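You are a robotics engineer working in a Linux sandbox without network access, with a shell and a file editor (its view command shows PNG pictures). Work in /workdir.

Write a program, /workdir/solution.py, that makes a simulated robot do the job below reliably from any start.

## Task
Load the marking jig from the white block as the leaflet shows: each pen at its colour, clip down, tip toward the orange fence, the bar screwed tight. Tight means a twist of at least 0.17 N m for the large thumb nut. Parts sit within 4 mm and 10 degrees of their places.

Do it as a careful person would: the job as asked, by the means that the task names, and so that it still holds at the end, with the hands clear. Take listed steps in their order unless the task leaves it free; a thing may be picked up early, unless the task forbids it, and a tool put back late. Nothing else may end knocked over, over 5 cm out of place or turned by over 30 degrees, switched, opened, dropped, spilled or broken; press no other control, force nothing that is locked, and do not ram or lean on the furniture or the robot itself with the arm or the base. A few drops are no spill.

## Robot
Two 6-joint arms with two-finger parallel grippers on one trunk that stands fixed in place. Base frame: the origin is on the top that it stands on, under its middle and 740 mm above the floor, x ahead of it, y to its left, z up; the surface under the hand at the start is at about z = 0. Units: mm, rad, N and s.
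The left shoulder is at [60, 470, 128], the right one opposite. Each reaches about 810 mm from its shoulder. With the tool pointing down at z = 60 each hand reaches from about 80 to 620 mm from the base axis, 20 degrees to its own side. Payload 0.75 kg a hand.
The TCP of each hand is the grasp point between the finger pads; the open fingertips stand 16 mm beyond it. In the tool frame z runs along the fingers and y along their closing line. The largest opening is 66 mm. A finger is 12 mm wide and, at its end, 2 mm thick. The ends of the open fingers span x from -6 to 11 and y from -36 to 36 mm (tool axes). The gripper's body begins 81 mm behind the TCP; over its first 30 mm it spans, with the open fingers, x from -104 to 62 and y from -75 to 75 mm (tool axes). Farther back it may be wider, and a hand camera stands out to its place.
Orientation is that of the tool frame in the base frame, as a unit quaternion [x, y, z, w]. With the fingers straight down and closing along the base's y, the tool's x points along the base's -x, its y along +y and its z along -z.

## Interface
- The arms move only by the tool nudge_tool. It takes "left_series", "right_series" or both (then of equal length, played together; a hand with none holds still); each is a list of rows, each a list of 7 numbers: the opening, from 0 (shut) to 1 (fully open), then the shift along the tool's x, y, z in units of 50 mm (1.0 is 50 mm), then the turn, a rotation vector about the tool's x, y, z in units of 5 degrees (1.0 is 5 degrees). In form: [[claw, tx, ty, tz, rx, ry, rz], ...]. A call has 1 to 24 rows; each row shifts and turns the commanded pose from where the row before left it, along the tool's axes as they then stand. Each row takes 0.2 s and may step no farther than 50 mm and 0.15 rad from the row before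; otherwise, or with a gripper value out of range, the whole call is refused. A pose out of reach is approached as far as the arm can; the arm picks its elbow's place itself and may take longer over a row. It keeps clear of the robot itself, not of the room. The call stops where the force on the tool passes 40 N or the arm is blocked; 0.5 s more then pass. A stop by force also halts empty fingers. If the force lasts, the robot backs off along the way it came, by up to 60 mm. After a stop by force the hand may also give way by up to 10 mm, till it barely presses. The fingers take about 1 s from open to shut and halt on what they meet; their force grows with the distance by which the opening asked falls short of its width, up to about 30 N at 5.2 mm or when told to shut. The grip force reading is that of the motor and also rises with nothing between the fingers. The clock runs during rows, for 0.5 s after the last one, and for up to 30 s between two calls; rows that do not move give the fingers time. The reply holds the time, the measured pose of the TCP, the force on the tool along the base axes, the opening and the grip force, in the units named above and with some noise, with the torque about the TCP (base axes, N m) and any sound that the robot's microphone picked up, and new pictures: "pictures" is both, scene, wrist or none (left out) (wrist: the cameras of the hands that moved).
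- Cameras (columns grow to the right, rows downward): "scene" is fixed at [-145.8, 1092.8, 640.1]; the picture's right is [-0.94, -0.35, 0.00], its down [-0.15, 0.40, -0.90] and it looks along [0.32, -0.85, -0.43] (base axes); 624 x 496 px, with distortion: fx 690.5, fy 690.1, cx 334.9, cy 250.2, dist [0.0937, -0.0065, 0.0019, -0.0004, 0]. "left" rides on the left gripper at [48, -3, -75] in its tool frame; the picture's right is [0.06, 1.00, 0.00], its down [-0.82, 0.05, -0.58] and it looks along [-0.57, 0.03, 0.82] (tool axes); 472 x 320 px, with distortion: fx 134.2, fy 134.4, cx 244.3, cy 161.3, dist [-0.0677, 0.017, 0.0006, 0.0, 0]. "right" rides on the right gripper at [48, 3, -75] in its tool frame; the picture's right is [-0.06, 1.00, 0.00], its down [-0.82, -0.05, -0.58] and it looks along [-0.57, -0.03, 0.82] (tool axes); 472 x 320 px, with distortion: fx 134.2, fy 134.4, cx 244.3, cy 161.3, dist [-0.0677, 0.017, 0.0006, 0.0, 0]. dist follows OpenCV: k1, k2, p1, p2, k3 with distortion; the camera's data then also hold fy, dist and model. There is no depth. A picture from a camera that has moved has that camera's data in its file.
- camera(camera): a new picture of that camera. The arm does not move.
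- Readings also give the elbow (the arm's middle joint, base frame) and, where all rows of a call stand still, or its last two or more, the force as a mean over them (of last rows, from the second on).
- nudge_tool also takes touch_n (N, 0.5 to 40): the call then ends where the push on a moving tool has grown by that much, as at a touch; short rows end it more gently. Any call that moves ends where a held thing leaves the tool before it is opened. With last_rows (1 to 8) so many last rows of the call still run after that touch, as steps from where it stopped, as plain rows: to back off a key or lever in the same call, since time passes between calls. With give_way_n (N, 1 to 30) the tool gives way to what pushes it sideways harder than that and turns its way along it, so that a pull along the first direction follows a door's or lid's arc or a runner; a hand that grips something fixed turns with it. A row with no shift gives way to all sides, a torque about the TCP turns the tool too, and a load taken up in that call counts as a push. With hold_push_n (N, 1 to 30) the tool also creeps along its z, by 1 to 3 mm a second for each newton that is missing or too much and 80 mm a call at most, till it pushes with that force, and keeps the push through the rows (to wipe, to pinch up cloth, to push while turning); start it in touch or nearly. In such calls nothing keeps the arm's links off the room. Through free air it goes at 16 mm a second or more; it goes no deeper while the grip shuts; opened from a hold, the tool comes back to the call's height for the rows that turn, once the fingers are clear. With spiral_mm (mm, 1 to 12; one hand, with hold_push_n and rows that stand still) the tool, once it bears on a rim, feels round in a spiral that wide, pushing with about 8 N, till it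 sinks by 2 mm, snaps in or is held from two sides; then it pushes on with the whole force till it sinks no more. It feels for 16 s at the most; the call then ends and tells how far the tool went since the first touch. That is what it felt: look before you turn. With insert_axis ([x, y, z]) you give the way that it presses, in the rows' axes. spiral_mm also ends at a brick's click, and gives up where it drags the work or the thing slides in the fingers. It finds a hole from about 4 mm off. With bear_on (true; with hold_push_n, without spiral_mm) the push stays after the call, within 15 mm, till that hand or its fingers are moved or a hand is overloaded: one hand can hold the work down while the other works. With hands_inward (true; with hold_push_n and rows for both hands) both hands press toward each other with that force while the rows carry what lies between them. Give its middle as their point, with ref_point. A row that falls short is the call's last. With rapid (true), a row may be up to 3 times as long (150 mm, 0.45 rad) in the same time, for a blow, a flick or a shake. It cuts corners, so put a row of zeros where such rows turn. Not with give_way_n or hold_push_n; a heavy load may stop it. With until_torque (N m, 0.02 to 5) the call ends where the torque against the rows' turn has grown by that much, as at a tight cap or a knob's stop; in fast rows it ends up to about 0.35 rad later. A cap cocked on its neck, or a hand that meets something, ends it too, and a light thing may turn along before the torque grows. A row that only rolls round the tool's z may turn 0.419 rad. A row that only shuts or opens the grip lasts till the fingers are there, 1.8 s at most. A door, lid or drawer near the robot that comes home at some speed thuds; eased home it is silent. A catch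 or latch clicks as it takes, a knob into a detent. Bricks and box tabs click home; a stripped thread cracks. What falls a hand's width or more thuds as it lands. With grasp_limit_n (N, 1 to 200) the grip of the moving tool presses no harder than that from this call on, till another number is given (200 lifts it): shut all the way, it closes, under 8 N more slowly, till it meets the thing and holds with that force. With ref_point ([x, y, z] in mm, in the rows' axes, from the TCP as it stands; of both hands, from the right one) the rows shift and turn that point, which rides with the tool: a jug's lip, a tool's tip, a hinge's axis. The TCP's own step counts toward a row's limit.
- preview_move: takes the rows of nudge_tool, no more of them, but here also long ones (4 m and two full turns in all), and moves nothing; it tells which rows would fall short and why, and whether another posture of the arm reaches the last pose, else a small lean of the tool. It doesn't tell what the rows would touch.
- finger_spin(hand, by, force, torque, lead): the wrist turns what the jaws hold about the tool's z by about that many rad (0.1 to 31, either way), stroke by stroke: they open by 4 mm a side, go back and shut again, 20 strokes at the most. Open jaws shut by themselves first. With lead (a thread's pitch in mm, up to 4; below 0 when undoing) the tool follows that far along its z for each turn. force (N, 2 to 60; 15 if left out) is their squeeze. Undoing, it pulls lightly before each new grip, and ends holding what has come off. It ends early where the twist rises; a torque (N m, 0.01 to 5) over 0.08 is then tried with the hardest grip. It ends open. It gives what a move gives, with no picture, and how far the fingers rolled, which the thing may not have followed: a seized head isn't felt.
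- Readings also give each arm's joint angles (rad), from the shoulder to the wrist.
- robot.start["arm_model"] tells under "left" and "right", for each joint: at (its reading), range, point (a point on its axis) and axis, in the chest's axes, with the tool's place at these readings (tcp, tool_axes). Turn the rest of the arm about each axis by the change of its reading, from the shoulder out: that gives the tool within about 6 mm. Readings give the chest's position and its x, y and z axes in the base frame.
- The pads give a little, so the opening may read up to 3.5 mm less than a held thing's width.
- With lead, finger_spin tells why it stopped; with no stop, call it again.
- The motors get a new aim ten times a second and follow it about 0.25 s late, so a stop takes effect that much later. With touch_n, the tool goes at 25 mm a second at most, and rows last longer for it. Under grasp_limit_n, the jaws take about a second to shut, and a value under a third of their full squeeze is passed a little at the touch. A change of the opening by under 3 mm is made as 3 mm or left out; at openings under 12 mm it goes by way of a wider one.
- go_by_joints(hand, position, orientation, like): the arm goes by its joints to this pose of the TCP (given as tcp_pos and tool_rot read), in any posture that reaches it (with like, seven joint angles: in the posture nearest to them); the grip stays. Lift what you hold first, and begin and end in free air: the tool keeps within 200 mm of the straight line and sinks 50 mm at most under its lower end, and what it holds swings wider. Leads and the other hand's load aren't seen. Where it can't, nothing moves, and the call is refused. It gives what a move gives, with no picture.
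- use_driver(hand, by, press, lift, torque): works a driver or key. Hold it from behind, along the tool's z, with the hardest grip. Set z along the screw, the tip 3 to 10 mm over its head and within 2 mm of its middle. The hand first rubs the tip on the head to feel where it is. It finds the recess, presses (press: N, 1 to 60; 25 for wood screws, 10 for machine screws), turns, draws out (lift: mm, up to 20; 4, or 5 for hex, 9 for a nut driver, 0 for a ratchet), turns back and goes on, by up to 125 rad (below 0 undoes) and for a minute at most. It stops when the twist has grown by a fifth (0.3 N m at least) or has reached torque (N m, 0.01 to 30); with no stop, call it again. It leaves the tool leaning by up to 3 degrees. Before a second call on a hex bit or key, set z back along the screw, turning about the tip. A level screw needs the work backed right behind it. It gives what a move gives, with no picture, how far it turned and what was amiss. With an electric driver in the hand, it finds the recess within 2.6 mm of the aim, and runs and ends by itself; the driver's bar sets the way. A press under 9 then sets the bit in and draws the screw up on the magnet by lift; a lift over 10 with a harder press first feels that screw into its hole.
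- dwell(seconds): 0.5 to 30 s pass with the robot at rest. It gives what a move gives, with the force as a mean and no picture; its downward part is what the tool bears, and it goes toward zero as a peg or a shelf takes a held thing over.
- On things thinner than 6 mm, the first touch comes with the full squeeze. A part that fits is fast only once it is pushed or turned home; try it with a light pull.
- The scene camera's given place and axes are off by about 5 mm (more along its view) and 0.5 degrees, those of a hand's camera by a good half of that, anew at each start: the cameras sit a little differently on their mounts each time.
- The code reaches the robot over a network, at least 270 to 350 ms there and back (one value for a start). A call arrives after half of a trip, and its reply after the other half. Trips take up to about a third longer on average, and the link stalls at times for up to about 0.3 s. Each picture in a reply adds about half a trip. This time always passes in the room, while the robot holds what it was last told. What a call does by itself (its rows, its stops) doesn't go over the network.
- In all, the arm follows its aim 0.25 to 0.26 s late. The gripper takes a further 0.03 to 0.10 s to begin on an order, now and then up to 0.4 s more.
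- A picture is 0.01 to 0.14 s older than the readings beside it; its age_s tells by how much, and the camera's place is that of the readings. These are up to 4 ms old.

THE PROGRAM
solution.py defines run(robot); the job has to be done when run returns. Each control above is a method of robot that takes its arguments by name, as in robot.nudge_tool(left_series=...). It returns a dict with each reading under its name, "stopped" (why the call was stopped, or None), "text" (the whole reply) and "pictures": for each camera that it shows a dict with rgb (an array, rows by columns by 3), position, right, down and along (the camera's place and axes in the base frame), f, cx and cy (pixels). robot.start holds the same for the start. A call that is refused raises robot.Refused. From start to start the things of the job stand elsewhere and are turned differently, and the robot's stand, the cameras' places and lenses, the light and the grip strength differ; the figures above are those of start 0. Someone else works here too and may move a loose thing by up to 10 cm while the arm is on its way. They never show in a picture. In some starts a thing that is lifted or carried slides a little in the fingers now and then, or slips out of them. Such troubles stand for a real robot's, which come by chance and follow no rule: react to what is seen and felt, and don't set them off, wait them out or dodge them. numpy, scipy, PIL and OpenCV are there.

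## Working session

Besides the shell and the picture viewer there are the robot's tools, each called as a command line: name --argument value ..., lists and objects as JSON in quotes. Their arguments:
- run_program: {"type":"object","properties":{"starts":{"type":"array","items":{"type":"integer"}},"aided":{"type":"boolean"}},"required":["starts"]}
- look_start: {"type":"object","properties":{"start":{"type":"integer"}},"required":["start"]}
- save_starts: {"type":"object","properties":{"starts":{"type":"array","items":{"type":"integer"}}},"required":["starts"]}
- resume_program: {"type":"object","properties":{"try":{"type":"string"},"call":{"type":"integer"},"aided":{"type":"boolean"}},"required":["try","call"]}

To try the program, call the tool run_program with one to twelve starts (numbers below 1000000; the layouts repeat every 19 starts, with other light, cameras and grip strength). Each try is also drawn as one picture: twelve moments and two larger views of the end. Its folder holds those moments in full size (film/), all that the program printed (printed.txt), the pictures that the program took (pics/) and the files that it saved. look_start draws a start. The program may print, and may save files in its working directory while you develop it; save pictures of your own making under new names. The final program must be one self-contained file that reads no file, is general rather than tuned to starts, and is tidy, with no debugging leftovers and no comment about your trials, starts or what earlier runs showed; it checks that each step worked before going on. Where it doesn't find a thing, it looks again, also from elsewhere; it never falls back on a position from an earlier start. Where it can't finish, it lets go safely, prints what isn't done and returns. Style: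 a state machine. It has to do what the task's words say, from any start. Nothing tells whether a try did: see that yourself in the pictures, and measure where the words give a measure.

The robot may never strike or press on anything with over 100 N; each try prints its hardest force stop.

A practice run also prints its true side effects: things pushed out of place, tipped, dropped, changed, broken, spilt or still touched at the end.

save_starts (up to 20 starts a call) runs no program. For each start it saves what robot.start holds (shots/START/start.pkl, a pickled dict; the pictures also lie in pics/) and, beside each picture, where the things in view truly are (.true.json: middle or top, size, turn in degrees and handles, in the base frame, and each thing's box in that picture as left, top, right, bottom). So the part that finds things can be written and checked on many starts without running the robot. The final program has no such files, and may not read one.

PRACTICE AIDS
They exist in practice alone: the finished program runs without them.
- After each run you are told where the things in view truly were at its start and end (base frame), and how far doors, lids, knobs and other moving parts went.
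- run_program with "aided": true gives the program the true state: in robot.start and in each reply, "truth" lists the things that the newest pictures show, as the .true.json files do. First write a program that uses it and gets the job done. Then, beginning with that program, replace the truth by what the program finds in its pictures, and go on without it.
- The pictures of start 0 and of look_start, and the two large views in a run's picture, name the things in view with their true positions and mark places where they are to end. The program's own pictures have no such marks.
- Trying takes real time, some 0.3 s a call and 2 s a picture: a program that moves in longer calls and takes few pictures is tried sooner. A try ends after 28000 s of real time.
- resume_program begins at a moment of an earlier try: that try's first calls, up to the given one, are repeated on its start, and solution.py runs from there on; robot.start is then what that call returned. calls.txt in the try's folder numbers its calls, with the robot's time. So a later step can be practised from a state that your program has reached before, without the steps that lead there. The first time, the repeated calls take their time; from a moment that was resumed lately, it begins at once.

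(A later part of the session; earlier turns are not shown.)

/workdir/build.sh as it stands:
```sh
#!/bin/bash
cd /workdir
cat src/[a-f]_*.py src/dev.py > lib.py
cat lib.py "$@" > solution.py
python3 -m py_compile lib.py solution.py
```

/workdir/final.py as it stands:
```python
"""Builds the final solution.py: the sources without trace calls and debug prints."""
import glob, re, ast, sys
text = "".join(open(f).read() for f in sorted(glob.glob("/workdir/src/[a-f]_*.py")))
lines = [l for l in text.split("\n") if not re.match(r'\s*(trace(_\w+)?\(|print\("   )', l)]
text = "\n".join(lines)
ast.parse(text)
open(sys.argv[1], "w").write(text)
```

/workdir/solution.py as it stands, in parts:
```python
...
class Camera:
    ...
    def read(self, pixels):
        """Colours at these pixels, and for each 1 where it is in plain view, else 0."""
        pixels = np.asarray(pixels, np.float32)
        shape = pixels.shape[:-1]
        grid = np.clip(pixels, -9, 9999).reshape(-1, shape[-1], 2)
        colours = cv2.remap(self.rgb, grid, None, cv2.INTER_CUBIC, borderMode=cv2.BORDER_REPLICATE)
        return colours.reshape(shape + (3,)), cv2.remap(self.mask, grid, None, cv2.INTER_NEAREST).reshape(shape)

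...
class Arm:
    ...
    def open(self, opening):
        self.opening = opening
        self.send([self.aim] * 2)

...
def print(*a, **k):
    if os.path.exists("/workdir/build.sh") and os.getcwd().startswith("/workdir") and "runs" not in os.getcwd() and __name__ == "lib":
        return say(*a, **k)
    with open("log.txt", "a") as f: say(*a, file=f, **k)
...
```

run_program --starts '[179,180,181,182,183,184,185,186,187,188,189,190]' --aided true

```text
start 179: the program ran to its end; ended at 1514 s after 711 calls; force stops 0; side effects: none; picture: runs/045_start179/film.png
truly, at the start (base frame, mm): thick pen middle [251.0, 231.0, 76.0], turned 8.0 degrees; thick pen middle [209.0, 280.0, 76.0], turned -14.0 degrees; thick pen middle [335.0, 230.0, 76.0], turned 20.0 degrees; thick pen middle [335.0, 279.0, 76.0], turned 0.0 degrees; thick pen middle [209.0, 231.0, 76.0], turned -6.0 degrees; thick pen middle [251.0, 279.0, 76.0], turned 12.0 degrees; thick pen middle [377.0, 232.0, 76.0], turned -18.0 degrees; thick pen middle [293.0, 231.0, 76.0], turned 5.0 degrees; thick pen middle [377.0, 279.0, 76.0], turned 16.0 degrees; thick pen middle [293.0, 280.0, 76.0], turned -9.0 degrees; clamp bar middle [378.0, 17.0, 15.0], turned 95.0 degrees; large thumb nut middle [355.0, -283.0, 8.0], turned -174.0 degrees; large thumb nut middle [184.0, -273.0, 8.0], turned -99.0 degrees; leaflet middle [550.0, 24.0, 133.0], turned -88.0 degrees; ink refill middle [304.0, -386.0, 52.0], turned -90.0 degrees; ink refill middle [254.0, -386.0, 52.0], turned -90.0 degrees
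truly, at the end (base frame, mm): thick pen middle [262.0, 117.0, 27.0], turned -90.0 degrees; thick pen middle [263.0, 65.0, 27.0], turned -90.0 degrees; thick pen middle [261.0, 91.0, 27.0], turned 90.0 degrees; thick pen middle [264.0, 13.0, 27.0], turned -90.0 degrees; thick pen middle [263.0, 39.0, 27.0], turned 90.0 degrees; thick pen middle [261.0, -39.0, 27.0], turned -90.0 degrees; thick pen middle [263.0, -13.0, 27.0], turned 90.0 degrees; thick pen middle [261.0, -65.0, 27.0], turned 90.0 degrees; thick pen middle [263.0, -117.0, 27.0], turned 90.0 degrees; thick pen middle [261.0, -91.0, 27.0], turned 90.0 degrees; clamp bar middle [298.0, 1.0, 41.0], turned 90.0 degrees; large thumb nut middle [297.0, 147.0, 55.0], turned -94.0 degrees; large thumb nut middle [297.0, -147.0, 55.0], turned -123.0 degrees; ink refill middle [204.0, -386.0, 52.0], turned -90.0 degrees; pen grip middle [205.0, -445.0, 33.0], turned -80.0 degrees; pen grip middle [255.0, -445.0, 33.0], turned -60.0 degrees
set_nut: TEST DROP nut row 0 at [ 347. -147.   69.] w 23.8
set_nut: TEST DROP on the pens at [274.   3.  52.] w 0.0
The jig is loaded.

start 180: the program ran to its end; ended at 1640 s after 752 calls; force stops 0; side effects: none; picture: runs/045_start180/film.png
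truly, at the start (base frame, mm): thick pen middle [301.0, 231.0, 76.0], turned 8.0 degrees; thick pen middle [259.0, 280.0, 76.0], turned -14.0 degrees; thick pen middle [385.0, 230.0, 76.0], turned 20.0 degrees; thick pen middle [385.0, 279.0, 76.0], turned 0.0 degrees; thick pen middle [259.0, 231.0, 76.0], turned -6.0 degrees; thick pen middle [301.0, 279.0, 76.0], turned 12.0 degrees; thick pen middle [427.0, 232.0, 76.0], turned -18.0 degrees; thick pen middle [343.0, 231.0, 76.0], turned 5.0 degrees; thick pen middle [427.0, 278.0, 76.0], turned 16.0 degrees; thick pen middle [343.0, 279.0, 76.0], turned -9.0 degrees; clamp bar middle [460.0, 0.0, 22.0], turned -90.0 degrees; large thumb nut middle [120.0, -136.0, 8.0], turned 171.0 degrees; large thumb nut middle [135.0, -292.0, 8.0], turned -152.0 degrees; pen grip middle [405.0, -445.0, 33.0], turned -70.0 degrees; ink refill middle [404.0, -386.0, 52.0], turned -90.0 degrees; pen grip middle [355.0, -445.0, 33.0], turned -90.0 degrees
truly, at the end (base frame, mm): thick pen middle [311.0, 117.0, 27.0], turned -90.0 degrees; thick pen middle [313.0, 65.0, 27.0], turned -90.0 degrees; thick pen middle [313.0, 91.0, 27.0], turned -90.0 degrees; thick pen middle [311.0, 13.0, 27.0], turned 90.0 degrees; thick pen middle [312.0, 39.0, 27.0], turned 90.0 degrees; thick pen middle [311.0, -39.0, 27.0], turned -90.0 degrees; thick pen middle [312.0, -13.0, 27.0], turned -90.0 degrees; thick pen middle [312.0, -65.0, 27.0], turned -90.0 degrees; thick pen middle [311.0, -117.0, 27.0], turned -90.0 degrees; thick pen middle [311.0, -91.0, 27.0], turned -90.0 degrees; clamp bar middle [347.0, 1.0, 41.0], turned -90.0 degrees; large thumb nut middle [347.0, 147.0, 55.0], turned -1.0 degrees; large thumb nut middle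 [347.0, -147.0, 55.0], turned 6.0 degrees; ink refill middle [254.0, -386.0, 52.0], turned -90.0 degrees; ink refill middle [304.0, -386.0, 52.0], turned -90.0 degrees; ink refill middle [354.0, -386.0, 52.0], turned -90.0 degrees
lay_bar: TEST DROP bar row 1 at [345.  -1.  67.] w 0.0
reach_for_bar: the bar is not where it was seen
set_nut: TEST DROP nut row 0 at [ 348. -147.   69.] w 23.8
The jig is loaded.

start 181: the program ran to its end; ended at 1666 s after 761 calls; force stops 0; side effects: none; picture: runs/045_start181/film.png
truly, at the start (base frame, mm): thick pen middle [301.0, 281.0, 76.0], turned 8.0 degrees; thick pen middle [259.0, 330.0, 76.0], turned -14.0 degrees; thick pen middle [385.0, 280.0, 76.0], turned 20.0 degrees; thick pen middle [385.0, 329.0, 76.0], turned 0.0 degrees; thick pen middle [259.0, 281.0, 76.0], turned -6.0 degrees; thick pen middle [301.0, 329.0, 76.0], turned 12.0 degrees; thick pen middle [427.0, 282.0, 76.0], turned -18.0 degrees; thick pen middle [343.0, 281.0, 76.0], turned 5.0 degrees; thick pen middle [427.0, 328.0, 76.0], turned 16.0 degrees; thick pen middle [343.0, 329.0, 76.0], turned -9.0 degrees; clamp bar middle [495.0, -64.0, 6.0], turned 90.0 degrees; large thumb nut middle [107.0, 93.0, 8.0], turned -113.0 degrees; large thumb nut middle [420.0, 100.0, 8.0], turned -38.0 degrees; pen grip middle [405.0, -395.0, 33.0], turned -70.0 degrees; pen grip middle [355.0, -395.0, 33.0], turned -90.0 degrees; ink refill middle [404.0, -336.0, 52.0], turned -90.0 degrees
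truly, at the end (base frame, mm): thick pen middle [312.0, 167.0, 27.0], turned 90.0 degrees; thick pen middle [310.0, 115.0, 27.0], turned 90.0 degrees; thick pen middle [312.0, 141.0, 27.0], turned -90.0 degrees; thick pen middle [312.0, 63.0, 27.0], turned 90.0 degrees; thick pen middle [311.0, 89.0, 27.0], turned 90.0 degrees; thick pen middle [311.0, 11.0, 27.0], turned 90.0 degrees; thick pen middle [312.0, 37.0, 27.0], turned 90.0 degrees; thick pen middle [312.0, -15.0, 27.0], turned 90.0 degrees; thick pen middle [312.0, -67.0, 27.0], turned -90.0 degrees; thick pen middle [313.0, -41.0, 27.0], turned -90.0 degrees; clamp bar middle [346.0, 50.0, 41.0], turned 90.0 degrees; large thumb nut middle [347.0, 197.0, 55.0], turned -125.0 degrees; large thumb nut middle [347.0, -97.0, 55.0], turned 119.0 degrees; ink refill middle [254.0, -336.0, 52.0], turned -90.0 degrees; ink refill middle [304.0, -336.0, 52.0], turned -90.0 degrees; ink refill middle [354.0, -336.0, 52.0], turned -90.0 degrees
drag_bar: the bar had to be dragged clear
set_nut: TEST DROP nut row 12 at [ 161. -186.   60.] w 0.0
lift_nut: the nut stands on its head
set_nut: TEST DROP on the pens at [290.   8.  52.] w 23.6
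The jig is loaded.

start 182: the program ran to its end; ended at 1583 s after 742 calls; force stops 0; side effects: none; picture: runs/045_start182/film.png
truly, at the start (base frame, mm): thick pen middle [301.0, 231.0, 76.0], turned 8.0 degrees; thick pen middle [259.0, 280.0, 76.0], turned -14.0 degrees; thick pen middle [385.0, 230.0, 76.0], turned 20.0 degrees; thick pen middle [385.0, 279.0, 76.0], turned 0.0 degrees; thick pen middle [259.0, 231.0, 76.0], turned -6.0 degrees; thick pen middle [301.0, 279.0, 76.0], turned 12.0 degrees; thick pen middle [427.0, 232.0, 76.0], turned -18.0 degrees; thick pen middle [343.0, 231.0, 76.0], turned 5.0 degrees; thick pen middle [427.0, 278.0, 76.0], turned 16.0 degrees; thick pen middle [343.0, 279.0, 76.0], turned -9.0 degrees; clamp bar middle [460.0, 0.0, 22.0], turned -90.0 degrees; large thumb nut middle [166.0, 106.0, 8.0], turned 107.0 degrees; large thumb nut middle [411.0, -169.0, 8.0], turned -38.0 degrees; leaflet middle [615.0, 104.0, 133.0], turned -91.0 degrees; ink refill middle [304.0, -386.0, 52.0], turned -90.0 degrees; ink refill middle [254.0, -386.0, 52.0], turned -90.0 degrees
truly, at the end (base frame, mm): thick pen middle [312.0, 117.0, 27.0], turned 90.0 degrees; thick pen middle [311.0, 65.0, 27.0], turned 90.0 degrees; thick pen middle [312.0, 91.0, 27.0], turned -90.0 degrees; thick pen middle [312.0, 13.0, 27.0], turned 90.0 degrees; thick pen middle [313.0, 39.0, 27.0], turned -90.0 degrees; thick pen middle [313.0, -39.0, 27.0], turned 90.0 degrees; thick pen middle [311.0, -13.0, 27.0], turned -90.0 degrees; thick pen middle [311.0, -65.0, 27.0], turned -90.0 degrees; thick pen middle [311.0, -117.0, 27.0], turned -90.0 degrees; thick pen middle [310.0, -91.0, 27.0], turned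 -90.0 degrees; clamp bar middle [347.0, 0.0, 41.0], turned -90.0 degrees; large thumb nut middle [347.0, 147.0, 55.0], turned -96.0 degrees; large thumb nut middle [347.0, -147.0, 55.0], turned -125.0 degrees; ink refill middle [254.0, -386.0, 52.0], turned -90.0 degrees; ink refill middle [304.0, -386.0, 52.0], turned -90.0 degrees; ink refill middle [354.0, -386.0, 52.0], turned -90.0 degrees
lift_bar: TEST DROP bar row 11 at [461.  -2.  92.] w 0.0
lay_bar: stopped in row 6 (right hand): the held thing left the tool; the commanded pose is now the measured one
lift_bar: the right fingers shut to 0.0 mm instead of 19.5
recover: the right hand finds no clear way to [ 250. -350.  300.]
set_nut: TEST DROP nut row 0 at [ 344. -148.   93.] w 0.0
set_nut: the nut has slid in the fingers
The jig is loaded.
The jig is loaded.

start 183: the program ran to its end; ended at 1687 s after 773 calls; force stops 0; side effects: none; picture: runs/045_start183/film.png
truly, at the start (base frame, mm): thick pen middle [251.0, 231.0, 76.0], turned 8.0 degrees; thick pen middle [209.0, 280.0, 76.0], turned -14.0 degrees; thick pen middle [335.0, 230.0, 76.0], turned 20.0 degrees; thick pen middle [335.0, 279.0, 76.0], turned 0.0 degrees; thick pen middle [209.0, 231.0, 76.0], turned -6.0 degrees; thick pen middle [251.0, 279.0, 76.0], turned 12.0 degrees; thick pen middle [377.0, 232.0, 76.0], turned -18.0 degrees; thick pen middle [293.0, 231.0, 76.0], turned 5.0 degrees; thick pen middle [377.0, 278.0, 76.0], turned 16.0 degrees; thick pen middle [293.0, 279.0, 76.0], turned -9.0 degrees; clamp bar middle [429.0, -112.0, 22.0], turned -91.0 degrees; large thumb nut middle [104.0, 39.0, 8.0], turned -96.0 degrees; pen grip middle [355.0, -445.0, 33.0], turned -70.0 degrees; ink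 refill middle [354.0, -386.0, 52.0], turned -90.0 degrees; pen grip middle [305.0, -445.0, 33.0], turned -90.0 degrees; ink refill middle [304.0, -386.0, 52.0], turned -90.0 degrees
truly, at the end (base frame, mm): thick pen middle [262.0, 117.0, 27.0], turned -90.0 degrees; thick pen middle [262.0, 65.0, 27.0], turned 90.0 degrees; thick pen middle [262.0, 91.0, 27.0], turned -90.0 degrees; thick pen middle [262.0, 13.0, 27.0], turned 90.0 degrees; thick pen middle [262.0, 39.0, 27.0], turned 90.0 degrees; thick pen middle [262.0, -39.0, 27.0], turned 90.0 degrees; thick pen middle [261.0, -13.0, 27.0], turned -90.0 degrees; thick pen middle [262.0, -65.0, 27.0], turned 90.0 degrees; thick pen middle [263.0, -117.0, 27.0], turned -90.0 degrees; thick pen middle [261.0, -91.0, 27.0], turned 90.0 degrees; clamp bar middle [296.0, -1.0, 41.0], turned -90.0 degrees; large thumb nut middle [297.0, 147.0, 55.0], turned -15.0 degrees; large thumb nut middle [297.0, -147.0, 55.0], turned 134.0 degrees; ink refill middle [204.0, -386.0, 52.0], turned -90.0 degrees; ink refill middle [254.0, -386.0, 52.0], turned -90.0 degrees; ink refill middle [304.0, -386.0, 52.0], turned -90.0 degrees
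hand_nut_over: TEST DROP nut row 5 at [136. -79.  21.] w 0.0
set_nut: TEST DROP on the pens at [269.  59.  52.] w 0.0
lift_nut: the nut stands on its head
The jig is loaded.

start 184: the program ran to its end; ended at 1318 s after 621 calls; force stops 0; side effects: none; picture: runs/045_start184/film.png
truly, at the start (base frame, mm): thick pen middle [301.0, 231.0, 76.0], turned 8.0 degrees; thick pen middle [259.0, 280.0, 76.0], turned -14.0 degrees; thick pen middle [385.0, 230.0, 76.0], turned 20.0 degrees; thick pen middle [385.0, 279.0, 76.0], turned 0.0 degrees; thick pen middle [259.0, 231.0, 76.0], turned -6.0 degrees; thick pen middle [301.0, 279.0, 76.0], turned 12.0 degrees; thick pen middle [427.0, 232.0, 76.0], turned -18.0 degrees; thick pen middle [343.0, 231.0, 76.0], turned 5.0 degrees; thick pen middle [427.0, 278.0, 76.0], turned 16.0 degrees; thick pen middle [343.0, 279.0, 76.0], turned -9.0 degrees; clamp bar middle [460.0, 0.0, 22.0], turned -90.0 degrees; large thumb nut middle [449.0, -262.0, 8.0], turned 58.0 degrees; large thumb nut middle [91.0, -237.0, 8.0], turned 84.0 degrees; ink refill middle [404.0, -386.0, 52.0], turned -90.0 degrees; pen grip middle [405.0, -445.0, 33.0], turned -70.0 degrees; ink refill middle [354.0, -386.0, 52.0], turned -90.0 degrees
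truly, at the end (base frame, mm): thick pen middle [312.0, 117.0, 27.0], turned -90.0 degrees; thick pen middle [312.0, 65.0, 27.0], turned 90.0 degrees; thick pen middle [313.0, 91.0, 27.0], turned -90.0 degrees; thick pen middle [311.0, 13.0, 27.0], turned 90.0 degrees; thick pen middle [313.0, 39.0, 27.0], turned 90.0 degrees; thick pen middle [313.0, -39.0, 27.0], turned 90.0 degrees; thick pen middle [312.0, -13.0, 27.0], turned -90.0 degrees; thick pen middle [311.0, -65.0, 27.0], turned -90.0 degrees; thick pen middle [312.0, -117.0, 27.0], turned 90.0 degrees; thick pen middle [312.0, -91.0, 27.0], turned 90.0 degrees; clamp bar middle [347.0, 1.0, 41.0], turned -90.0 degrees; large thumb nut middle [347.0, -147.0, 55.0], turned 34.0 degrees; large thumb nut middle [347.0, 147.0, 55.0], turned 83.0 degrees; ink refill middle [254.0, -386.0, 52.0], turned -90.0 degrees; ink refill middle [304.0, -386.0, 52.0], turned -90.0 degrees; ink refill middle [354.0, -386.0, 52.0], turned -90.0 degrees
set_nut: TEST DROP nut row 5 at [ 346. -147.   75.] w 0.0
set_nut: TEST DROP on the pens at [298.  34.  52.] w 23.4
The jig is loaded.

start 185: the program ran to its end; ended at 1658 s after 762 calls; force stops 0; side effects: none; picture: runs/045_start185/film.png
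truly, at the start (base frame, mm): thick pen middle [301.0, 231.0, 76.0], turned 8.0 degrees; thick pen middle [259.0, 280.0, 76.0], turned -14.0 degrees; thick pen middle [385.0, 230.0, 76.0], turned 20.0 degrees; thick pen middle [385.0, 279.0, 76.0], turned 0.0 degrees; thick pen middle [259.0, 231.0, 76.0], turned -6.0 degrees; thick pen middle [301.0, 279.0, 76.0], turned 12.0 degrees; thick pen middle [427.0, 232.0, 76.0], turned -18.0 degrees; thick pen middle [343.0, 231.0, 76.0], turned 5.0 degrees; thick pen middle [427.0, 278.0, 76.0], turned 16.0 degrees; thick pen middle [343.0, 279.0, 76.0], turned -9.0 degrees; clamp bar middle [460.0, 0.0, 22.0], turned -90.0 degrees; large thumb nut middle [178.0, -192.0, 8.0], turned -41.0 degrees; large thumb nut middle [247.0, -297.0, 8.0], turned -171.0 degrees; pen grip middle [405.0, -445.0, 33.0], turned -70.0 degrees; ink refill middle [404.0, -386.0, 52.0], turned -90.0 degrees; pen grip middle [355.0, -445.0, 33.0], turned -90.0 degrees
truly, at the end (base frame, mm): thick pen middle [311.0, 117.0, 27.0], turned -90.0 degrees; thick pen middle [311.0, 65.0, 27.0], turned -90.0 degrees; thick pen middle [313.0, 91.0, 27.0], turned -90.0 degrees; thick pen middle [312.0, 13.0, 27.0], turned 90.0 degrees; thick pen middle [313.0, 39.0, 27.0], turned -90.0 degrees; thick pen middle [313.0, -39.0, 27.0], turned -90.0 degrees; thick pen middle [312.0, -13.0, 27.0], turned 90.0 degrees; thick pen middle [313.0, -65.0, 27.0], turned 90.0 degrees; thick pen middle [313.0, -117.0, 27.0], turned 90.0 degrees; thick pen middle [312.0, -91.0, 27.0], turned 90.0 degrees; clamp bar middle [347.0, 1.0, 41.0], turned -90.0 degrees; large thumb nut middle [347.0, -147.0, 55.0], turned -64.0 degrees; large thumb nut middle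 [347.0, 147.0, 55.0], turned -134.0 degrees; ink refill middle [254.0, -386.0, 52.0], turned -90.0 degrees; ink refill middle [304.0, -386.0, 52.0], turned -90.0 degrees; ink refill middle [354.0, -386.0, 52.0], turned -90.0 degrees
set_nut: TEST DROP nut row 3 at [ 276. -258.   67.] w 0.0
lift_nut: the nut is no longer there
set_nut: TEST DROP on the pens at [281.  83.  52.] w 0.0
lift_nut: the nut is not where it was seen
The jig is loaded.

start 186: the program ran to its end; ended at 1583 s after 753 calls; force stops 0; side effects: none; picture: runs/045_start186/film.png
truly, at the start (base frame, mm): thick pen middle [301.0, 231.0, 76.0], turned 8.0 degrees; thick pen middle [259.0, 280.0, 76.0], turned -14.0 degrees; thick pen middle [385.0, 230.0, 76.0], turned 20.0 degrees; thick pen middle [385.0, 279.0, 76.0], turned 0.0 degrees; thick pen middle [259.0, 231.0, 76.0], turned -6.0 degrees; thick pen middle [301.0, 279.0, 76.0], turned 12.0 degrees; thick pen middle [427.0, 232.0, 76.0], turned -18.0 degrees; thick pen middle [343.0, 231.0, 76.0], turned 5.0 degrees; thick pen middle [427.0, 279.0, 76.0], turned 16.0 degrees; thick pen middle [343.0, 280.0, 76.0], turned -9.0 degrees; clamp bar middle [448.0, 48.0, 22.0], turned -95.0 degrees; large thumb nut middle [191.0, -94.0, 8.0], turned 44.0 degrees; large thumb nut middle [117.0, -291.0, 8.0], turned -1.0 degrees; leaflet middle [618.0, 23.0, 133.0], turned -92.0 degrees; ink refill middle [304.0, -386.0, 52.0], turned -90.0 degrees; ink refill middle [254.0, -386.0, 52.0], turned -90.0 degrees
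truly, at the end (base frame, mm): thick pen middle [312.0, 117.0, 27.0], turned -90.0 degrees; thick pen middle [311.0, 65.0, 27.0], turned 90.0 degrees; thick pen middle [312.0, 91.0, 27.0], turned 90.0 degrees; thick pen middle [314.0, 13.0, 27.0], turned 90.0 degrees; thick pen middle [312.0, 39.0, 27.0], turned 90.0 degrees; thick pen middle [313.0, -39.0, 27.0], turned -90.0 degrees; thick pen middle [313.0, -13.0, 27.0], turned -90.0 degrees; thick pen middle [312.0, -65.0, 27.0], turned 90.0 degrees; thick pen middle [312.0, -117.0, 27.0], turned 90.0 degrees; thick pen middle [310.0, -91.0, 27.0], turned 90.0 degrees; clamp bar middle [347.0, 1.0, 41.0], turned -90.0 degrees; large thumb nut middle [347.0, -147.0, 55.0], turned -156.0 degrees; large thumb nut middle [347.0, 147.0, 55.0], turned 146.0 degrees; pen grip middle [255.0, -445.0, 33.0], turned -80.0 degrees; pen grip middle [305.0, -445.0, 33.0], turned -60.0 degrees; pen grip middle [355.0, -445.0, 33.0], turned -90.0 degrees
lay_bar: TEST DROP bar row 1 at [439.  45.  93.] w 0.0
set_nut: TEST DROP nut row 9 at [ 254. -175.   91.] w 0.0
set_nut: the nut has slid in the fingers
lift_nut: the nut stands on its head
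The jig is loaded.

start 187: the program ran to its end; ended at 1714 s after 793 calls; force stops 0; side effects: none; picture: runs/045_start187/film.png
truly, at the start (base frame, mm): thick pen middle [301.0, 231.0, 76.0], turned 8.0 degrees; thick pen middle [259.0, 280.0, 76.0], turned -14.0 degrees; thick pen middle [385.0, 230.0, 76.0], turned 20.0 degrees; thick pen middle [385.0, 279.0, 76.0], turned 0.0 degrees; thick pen middle [259.0, 231.0, 76.0], turned -6.0 degrees; thick pen middle [301.0, 279.0, 76.0], turned 12.0 degrees; thick pen middle [427.0, 232.0, 76.0], turned -18.0 degrees; thick pen middle [343.0, 231.0, 76.0], turned 5.0 degrees; thick pen middle [427.0, 278.0, 76.0], turned 16.0 degrees; thick pen middle [343.0, 279.0, 76.0], turned -9.0 degrees; clamp bar middle [441.0, -26.0, 15.0], turned -104.0 degrees; large thumb nut middle [308.0, -294.0, 8.0], turned 17.0 degrees; pen grip middle [405.0, -445.0, 33.0], turned -70.0 degrees; ink refill middle [404.0, -386.0, 52.0], turned -90.0 degrees; pen grip middle [355.0, -445.0, 33.0], turned -90.0 degrees; ink refill middle [354.0, -386.0, 52.0], turned -90.0 degrees
truly, at the end (base frame, mm): thick pen middle [313.0, 117.0, 27.0], turned 90.0 degrees; thick pen middle [312.0, 65.0, 27.0], turned 90.0 degrees; thick pen middle [312.0, 91.0, 27.0], turned -90.0 degrees; thick pen middle [312.0, 13.0, 27.0], turned -90.0 degrees; thick pen middle [312.0, 39.0, 27.0], turned -90.0 degrees; thick pen middle [312.0, -39.0, 27.0], turned -90.0 degrees; thick pen middle [313.0, -13.0, 27.0], turned -90.0 degrees; thick pen middle [313.0, -65.0, 27.0], turned -90.0 degrees; thick pen middle [313.0, -117.0, 27.0], turned -90.0 degrees; thick pen middle [313.0, -91.0, 27.0], turned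 -90.0 degrees; clamp bar middle [348.0, 0.0, 41.0], turned -90.0 degrees; large thumb nut middle [347.0, 147.0, 55.0], turned 0.0 degrees; large thumb nut middle [347.0, -147.0, 55.0], turned -68.0 degrees; ink refill middle [254.0, -386.0, 52.0], turned -90.0 degrees; ink refill middle [304.0, -386.0, 52.0], turned -90.0 degrees; ink refill middle [354.0, -386.0, 52.0], turned -90.0 degrees
lay_pen: the pen does not lie right in slot 2
set_nut: TEST DROP nut row 0 at [ 346. -147.   69.] w 23.0
set_nut: TEST DROP on the pens at [291.  39.  52.] w 0.0
hand_nut_over: stopped in row 10 (left hand): the held thing left the tool; the commanded pose is now the measured one
The jig is loaded.

start 188: the program ran to its end; ended at 1488 s after 683 calls; force stops 0; side effects: none; picture: runs/045_start188/film.png
truly, at the start (base frame, mm): thick pen middle [301.0, 231.0, 76.0], turned 8.0 degrees; thick pen middle [259.0, 280.0, 76.0], turned -14.0 degrees; thick pen middle [385.0, 230.0, 76.0], turned 20.0 degrees; thick pen middle [385.0, 279.0, 76.0], turned 0.0 degrees; thick pen middle [259.0, 231.0, 76.0], turned -6.0 degrees; thick pen middle [301.0, 279.0, 76.0], turned 12.0 degrees; thick pen middle [427.0, 232.0, 76.0], turned -18.0 degrees; thick pen middle [343.0, 231.0, 76.0], turned 5.0 degrees; thick pen middle [427.0, 278.0, 76.0], turned 16.0 degrees; thick pen middle [343.0, 279.0, 76.0], turned -9.0 degrees; clamp bar middle [460.0, 0.0, 22.0], turned -90.0 degrees; large thumb nut middle [421.0, -193.0, 8.0], turned 173.0 degrees; large thumb nut middle [335.0, -181.0, 13.0], turned 165.0 degrees; leaflet middle [605.0, 75.0, 133.0], turned -95.0 degrees; ink refill middle [304.0, -386.0, 52.0], turned -90.0 degrees; ink refill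 middle [254.0, -386.0, 52.0], turned -90.0 degrees
truly, at the end (base frame, mm): thick pen middle [311.0, 117.0, 27.0], turned 90.0 degrees; thick pen middle [312.0, 65.0, 27.0], turned -90.0 degrees; thick pen middle [312.0, 91.0, 27.0], turned -90.0 degrees; thick pen middle [312.0, 13.0, 27.0], turned 90.0 degrees; thick pen middle [313.0, 39.0, 27.0], turned 90.0 degrees; thick pen middle [312.0, -39.0, 27.0], turned -90.0 degrees; thick pen middle [312.0, -13.0, 27.0], turned -90.0 degrees; thick pen middle [311.0, -65.0, 27.0], turned 90.0 degrees; thick pen middle [311.0, -117.0, 27.0], turned -90.0 degrees; thick pen middle [311.0, -91.0, 27.0], turned 90.0 degrees; clamp bar middle [347.0, 0.0, 41.0], turned -90.0 degrees; large thumb nut middle [347.0, 147.0, 55.0], turned -39.0 degrees; large thumb nut middle [347.0, -147.0, 55.0], turned 178.0 degrees; ink refill middle [254.0, -386.0, 52.0], turned -90.0 degrees; ink refill middle [304.0, -386.0, 52.0], turned -90.0 degrees; ink refill middle [354.0, -386.0, 52.0], turned -90.0 degrees
lay_bar: TEST DROP bar row 4 at [346.   0.  73.] w 0.0
set_nut: TEST DROP nut row 5 at [ 354. -151.   87.] w 0.0
screw_nut: the nut is not on the right stud
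The jig is loaded.

start 189: the program ran to its end; ended at 1365 s after 642 calls; force stops 0; side effects: none; picture: runs/045_start189/film.png
truly, at the start (base frame, mm): thick pen middle [301.0, 231.0, 76.0], turned 8.0 degrees; thick pen middle [259.0, 280.0, 76.0], turned -14.0 degrees; thick pen middle [385.0, 230.0, 76.0], turned 20.0 degrees; thick pen middle [385.0, 279.0, 76.0], turned 0.0 degrees; thick pen middle [259.0, 231.0, 76.0], turned -6.0 degrees; thick pen middle [301.0, 279.0, 76.0], turned 12.0 degrees; thick pen middle [427.0, 232.0, 76.0], turned -18.0 degrees; thick pen middle [343.0, 231.0, 76.0], turned 5.0 degrees; thick pen middle [427.0, 278.0, 76.0], turned 16.0 degrees; thick pen middle [343.0, 279.0, 76.0], turned -9.0 degrees; clamp bar middle [460.0, 0.0, 22.0], turned -90.0 degrees; large thumb nut middle [157.0, -77.0, 8.0], turned -111.0 degrees; large thumb nut middle [191.0, -202.0, 8.0], turned 109.0 degrees; pen grip middle [405.0, -445.0, 33.0], turned -70.0 degrees; ink refill middle [404.0, -386.0, 52.0], turned -90.0 degrees; pen grip middle [355.0, -445.0, 33.0], turned -90.0 degrees
truly, at the end (base frame, mm): thick pen middle [312.0, 117.0, 27.0], turned 90.0 degrees; thick pen middle [312.0, 65.0, 27.0], turned -90.0 degrees; thick pen middle [311.0, 91.0, 27.0], turned -90.0 degrees; thick pen middle [312.0, 13.0, 27.0], turned -90.0 degrees; thick pen middle [312.0, 39.0, 27.0], turned 90.0 degrees; thick pen middle [312.0, -39.0, 27.0], turned -90.0 degrees; thick pen middle [312.0, -13.0, 27.0], turned -90.0 degrees; thick pen middle [310.0, -65.0, 27.0], turned -90.0 degrees; thick pen middle [312.0, -117.0, 27.0], turned 90.0 degrees; thick pen middle [311.0, -91.0, 27.0], turned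 -90.0 degrees; clamp bar middle [347.0, 1.0, 41.0], turned -90.0 degrees; large thumb nut middle [347.0, -147.0, 55.0], turned -131.0 degrees; large thumb nut middle [347.0, 147.0, 55.0], turned 96.0 degrees; ink refill middle [254.0, -386.0, 52.0], turned -90.0 degrees; ink refill middle [304.0, -386.0, 52.0], turned -90.0 degrees; ink refill middle [354.0, -386.0, 52.0], turned -90.0 degrees
set_nut: TEST DROP nut row 0 at [ 192. -199.   54.] w 0.0
set_nut: TEST DROP on the pens at [302. 105.  52.] w 24.0
The jig is loaded.

start 190: the program ran to its end; ended at 1399 s after 621 calls; force stops 0; side effects: none; picture: runs/045_start190/film.png
truly, at the start (base frame, mm): thick pen middle [251.0, 281.0, 76.0], turned 8.0 degrees; thick pen middle [209.0, 330.0, 76.0], turned -14.0 degrees; thick pen middle [335.0, 280.0, 76.0], turned 20.0 degrees; thick pen middle [335.0, 329.0, 76.0], turned 0.0 degrees; thick pen middle [209.0, 281.0, 76.0], turned -6.0 degrees; thick pen middle [251.0, 329.0, 76.0], turned 12.0 degrees; thick pen middle [377.0, 282.0, 76.0], turned -18.0 degrees; thick pen middle [293.0, 281.0, 76.0], turned 5.0 degrees; thick pen middle [377.0, 328.0, 76.0], turned 16.0 degrees; thick pen middle [293.0, 329.0, 76.0], turned -9.0 degrees; clamp bar middle [403.0, 45.0, 22.0], turned -90.0 degrees; large thumb nut middle [395.0, -204.0, 8.0], turned 79.0 degrees; large thumb nut middle [155.0, -211.0, 8.0], turned 26.0 degrees; pen grip middle [355.0, -395.0, 33.0], turned -70.0 degrees; ink refill middle [354.0, -336.0, 52.0], turned -90.0 degrees; pen grip middle [305.0, -395.0, 33.0], turned -90.0 degrees
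truly, at the end (base frame, mm): thick pen middle [262.0, 167.0, 27.0], turned -90.0 degrees; thick pen middle [263.0, 115.0, 27.0], turned 90.0 degrees; thick pen middle [262.0, 141.0, 27.0], turned -90.0 degrees; thick pen middle [262.0, 63.0, 27.0], turned 90.0 degrees; thick pen middle [262.0, 89.0, 27.0], turned 90.0 degrees; thick pen middle [262.0, 11.0, 27.0], turned 90.0 degrees; thick pen middle [262.0, 37.0, 27.0], turned -90.0 degrees; thick pen middle [262.0, -15.0, 27.0], turned 90.0 degrees; thick pen middle [262.0, -67.0, 27.0], turned -90.0 degrees; thick pen middle [262.0, -41.0, 27.0], turned 90.0 degrees; clamp bar middle [297.0, 51.0, 41.0], turned -90.0 degrees; large thumb nut middle [297.0, 197.0, 55.0], turned -93.0 degrees; large thumb nut middle [297.0, -97.0, 55.0], turned -23.0 degrees; ink refill middle [254.0, -336.0, 52.0], turned -90.0 degrees; ink refill middle [304.0, -336.0, 52.0], turned -90.0 degrees; pen grip middle [205.0, -395.0, 33.0], turned -80.0 degrees
lay_bar: TEST DROP bar row 1 at [441.  -4.  86.] w 0.0
set_nut: TEST DROP nut row 5 at [ 347. -147.   74.] w 0.0
The jig is loaded.
```

```bash
cd /workdir && python3 final.py solution.py && python3 tmp/lint.py solution.py; wc -l solution.py; awk 'length>120' solution.py | wc -l; grep -n -i -E "debug|trial|start [0-9]|runs?/|earlier run|x17|forced" solution.py | head -20; ls old runs
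```

```text
unused run
undefined {'force'}
no docstring []
2541 solution.py
0
old:
final_039.py
src_020
src_021
src_027
src_034
src_036
src_037
src_039
src_041
src_a
src_b

runs:
002_start1
003_start6
004_start3
005_start3
006_start3
006_start5
007_start0
007_start10
007_start12
007_start17
007_start3
007_start5
008_start14
008_start18
008_start3
008_start5
009_start18
010_start3
011_start3
012_start14
012_start2
012_start3
012_start5
013_start19
013_start20
013_start21
013_start22
013_start23
013_start24
013_start25
013_start26
013_start27
013_start28
014_start29
014_start30
014_start31
014_start32
014_start33
014_start34
014_start35
014_start36
014_start37
015_start40
015_start41
016_start42
016_start43
016_start44
016_start45
016_start46
016_start47
017_start47
018_start36
018_start41
018_start47
019_start48
019_start49
019_start50
019_start51
020_start57
020_start58
020_start59
020_start61
020_start62
020_start63
020_start65
020_start67
020_start69
020_start71
020_start72
020_start73
021_start59
021_start62
021_start63
021_start65
021_start67
021_start69
021_start72
021_start76
022_start67
023_start67
024_start67
025_start77
025_start78
025_start79
025_start80
025_start81
025_start82
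026_start83
026_start84
026_start85
026_start86
026_start87
026_start88
026_start89
026_start90
027_start83
028_start83
029_start83
030_start84
030_start85
030_start86
030_start87
030_start88
030_start89
031_start88
032_start89
033_start86
034_start87
035_start100
035_start101
035_start102
035_start91
035_start92
035_start93
035_start94
035_start95
035_start96
035_start97
035_start98
035_start99
036_start101
036_start103
036_start104
036_start105
036_start106
036_start107
036_start108
036_start109
036_start110
036_start111
036_start112
036_start113
037_start108
037_start110
037_start114
037_start115
037_start116
037_start117
037_start118
037_start119
037_start120
037_start121
037_start122
037_start123
038_start124
038_start125
038_start126
038_start127
038_start128
038_start129
038_start130
038_start131
038_start132
038_start133
038_start134
038_start135
039_start136
039_start137
039_start138
039_start139
039_start140
039_start141
039_start142
039_start143
039_start144
039_start145
039_start146
039_start147
040_start139
040_start142
040_start143
040_start145
041_start142
041_start148
041_start149
041_start150
041_start151
041_start152
041_start153
041_start154
042_start155
042_start156
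042_start157
042_start158
042_start159
042_start160
042_start161
042_start162
042_start163
042_start164
042_start165
042_start166
043_start167
043_start168
043_start169
043_start170
043_start171
043_start172
043_start173
043_start174
043_start175
043_start176
043_start177
043_start178
044_start170
045_start179
045_start180
045_start181
045_start182
045_start183
045_start184
045_start185
045_start186
045_start187
045_start188
045_start189
045_start190
```

```bash
cd /workdir && grep -n -w "force" solution.py | head -30; python3 -c "import ast;ast.parse(open('solution.py').read());print('ok')"; python3 -m pyflakes solution.py 2>/dev/null | head; cp solution.py old/final_046.py; mkdir -p old/src_046 && cp src/*.py old/src_046/
```

```text
1059:    def shut(self, *widths, force=200):
1062:        self.send([self.aim] * 2, grasp_limit_n=force)
2041:            arm.shut(PEN_WIDTH, force=12)
ok
```

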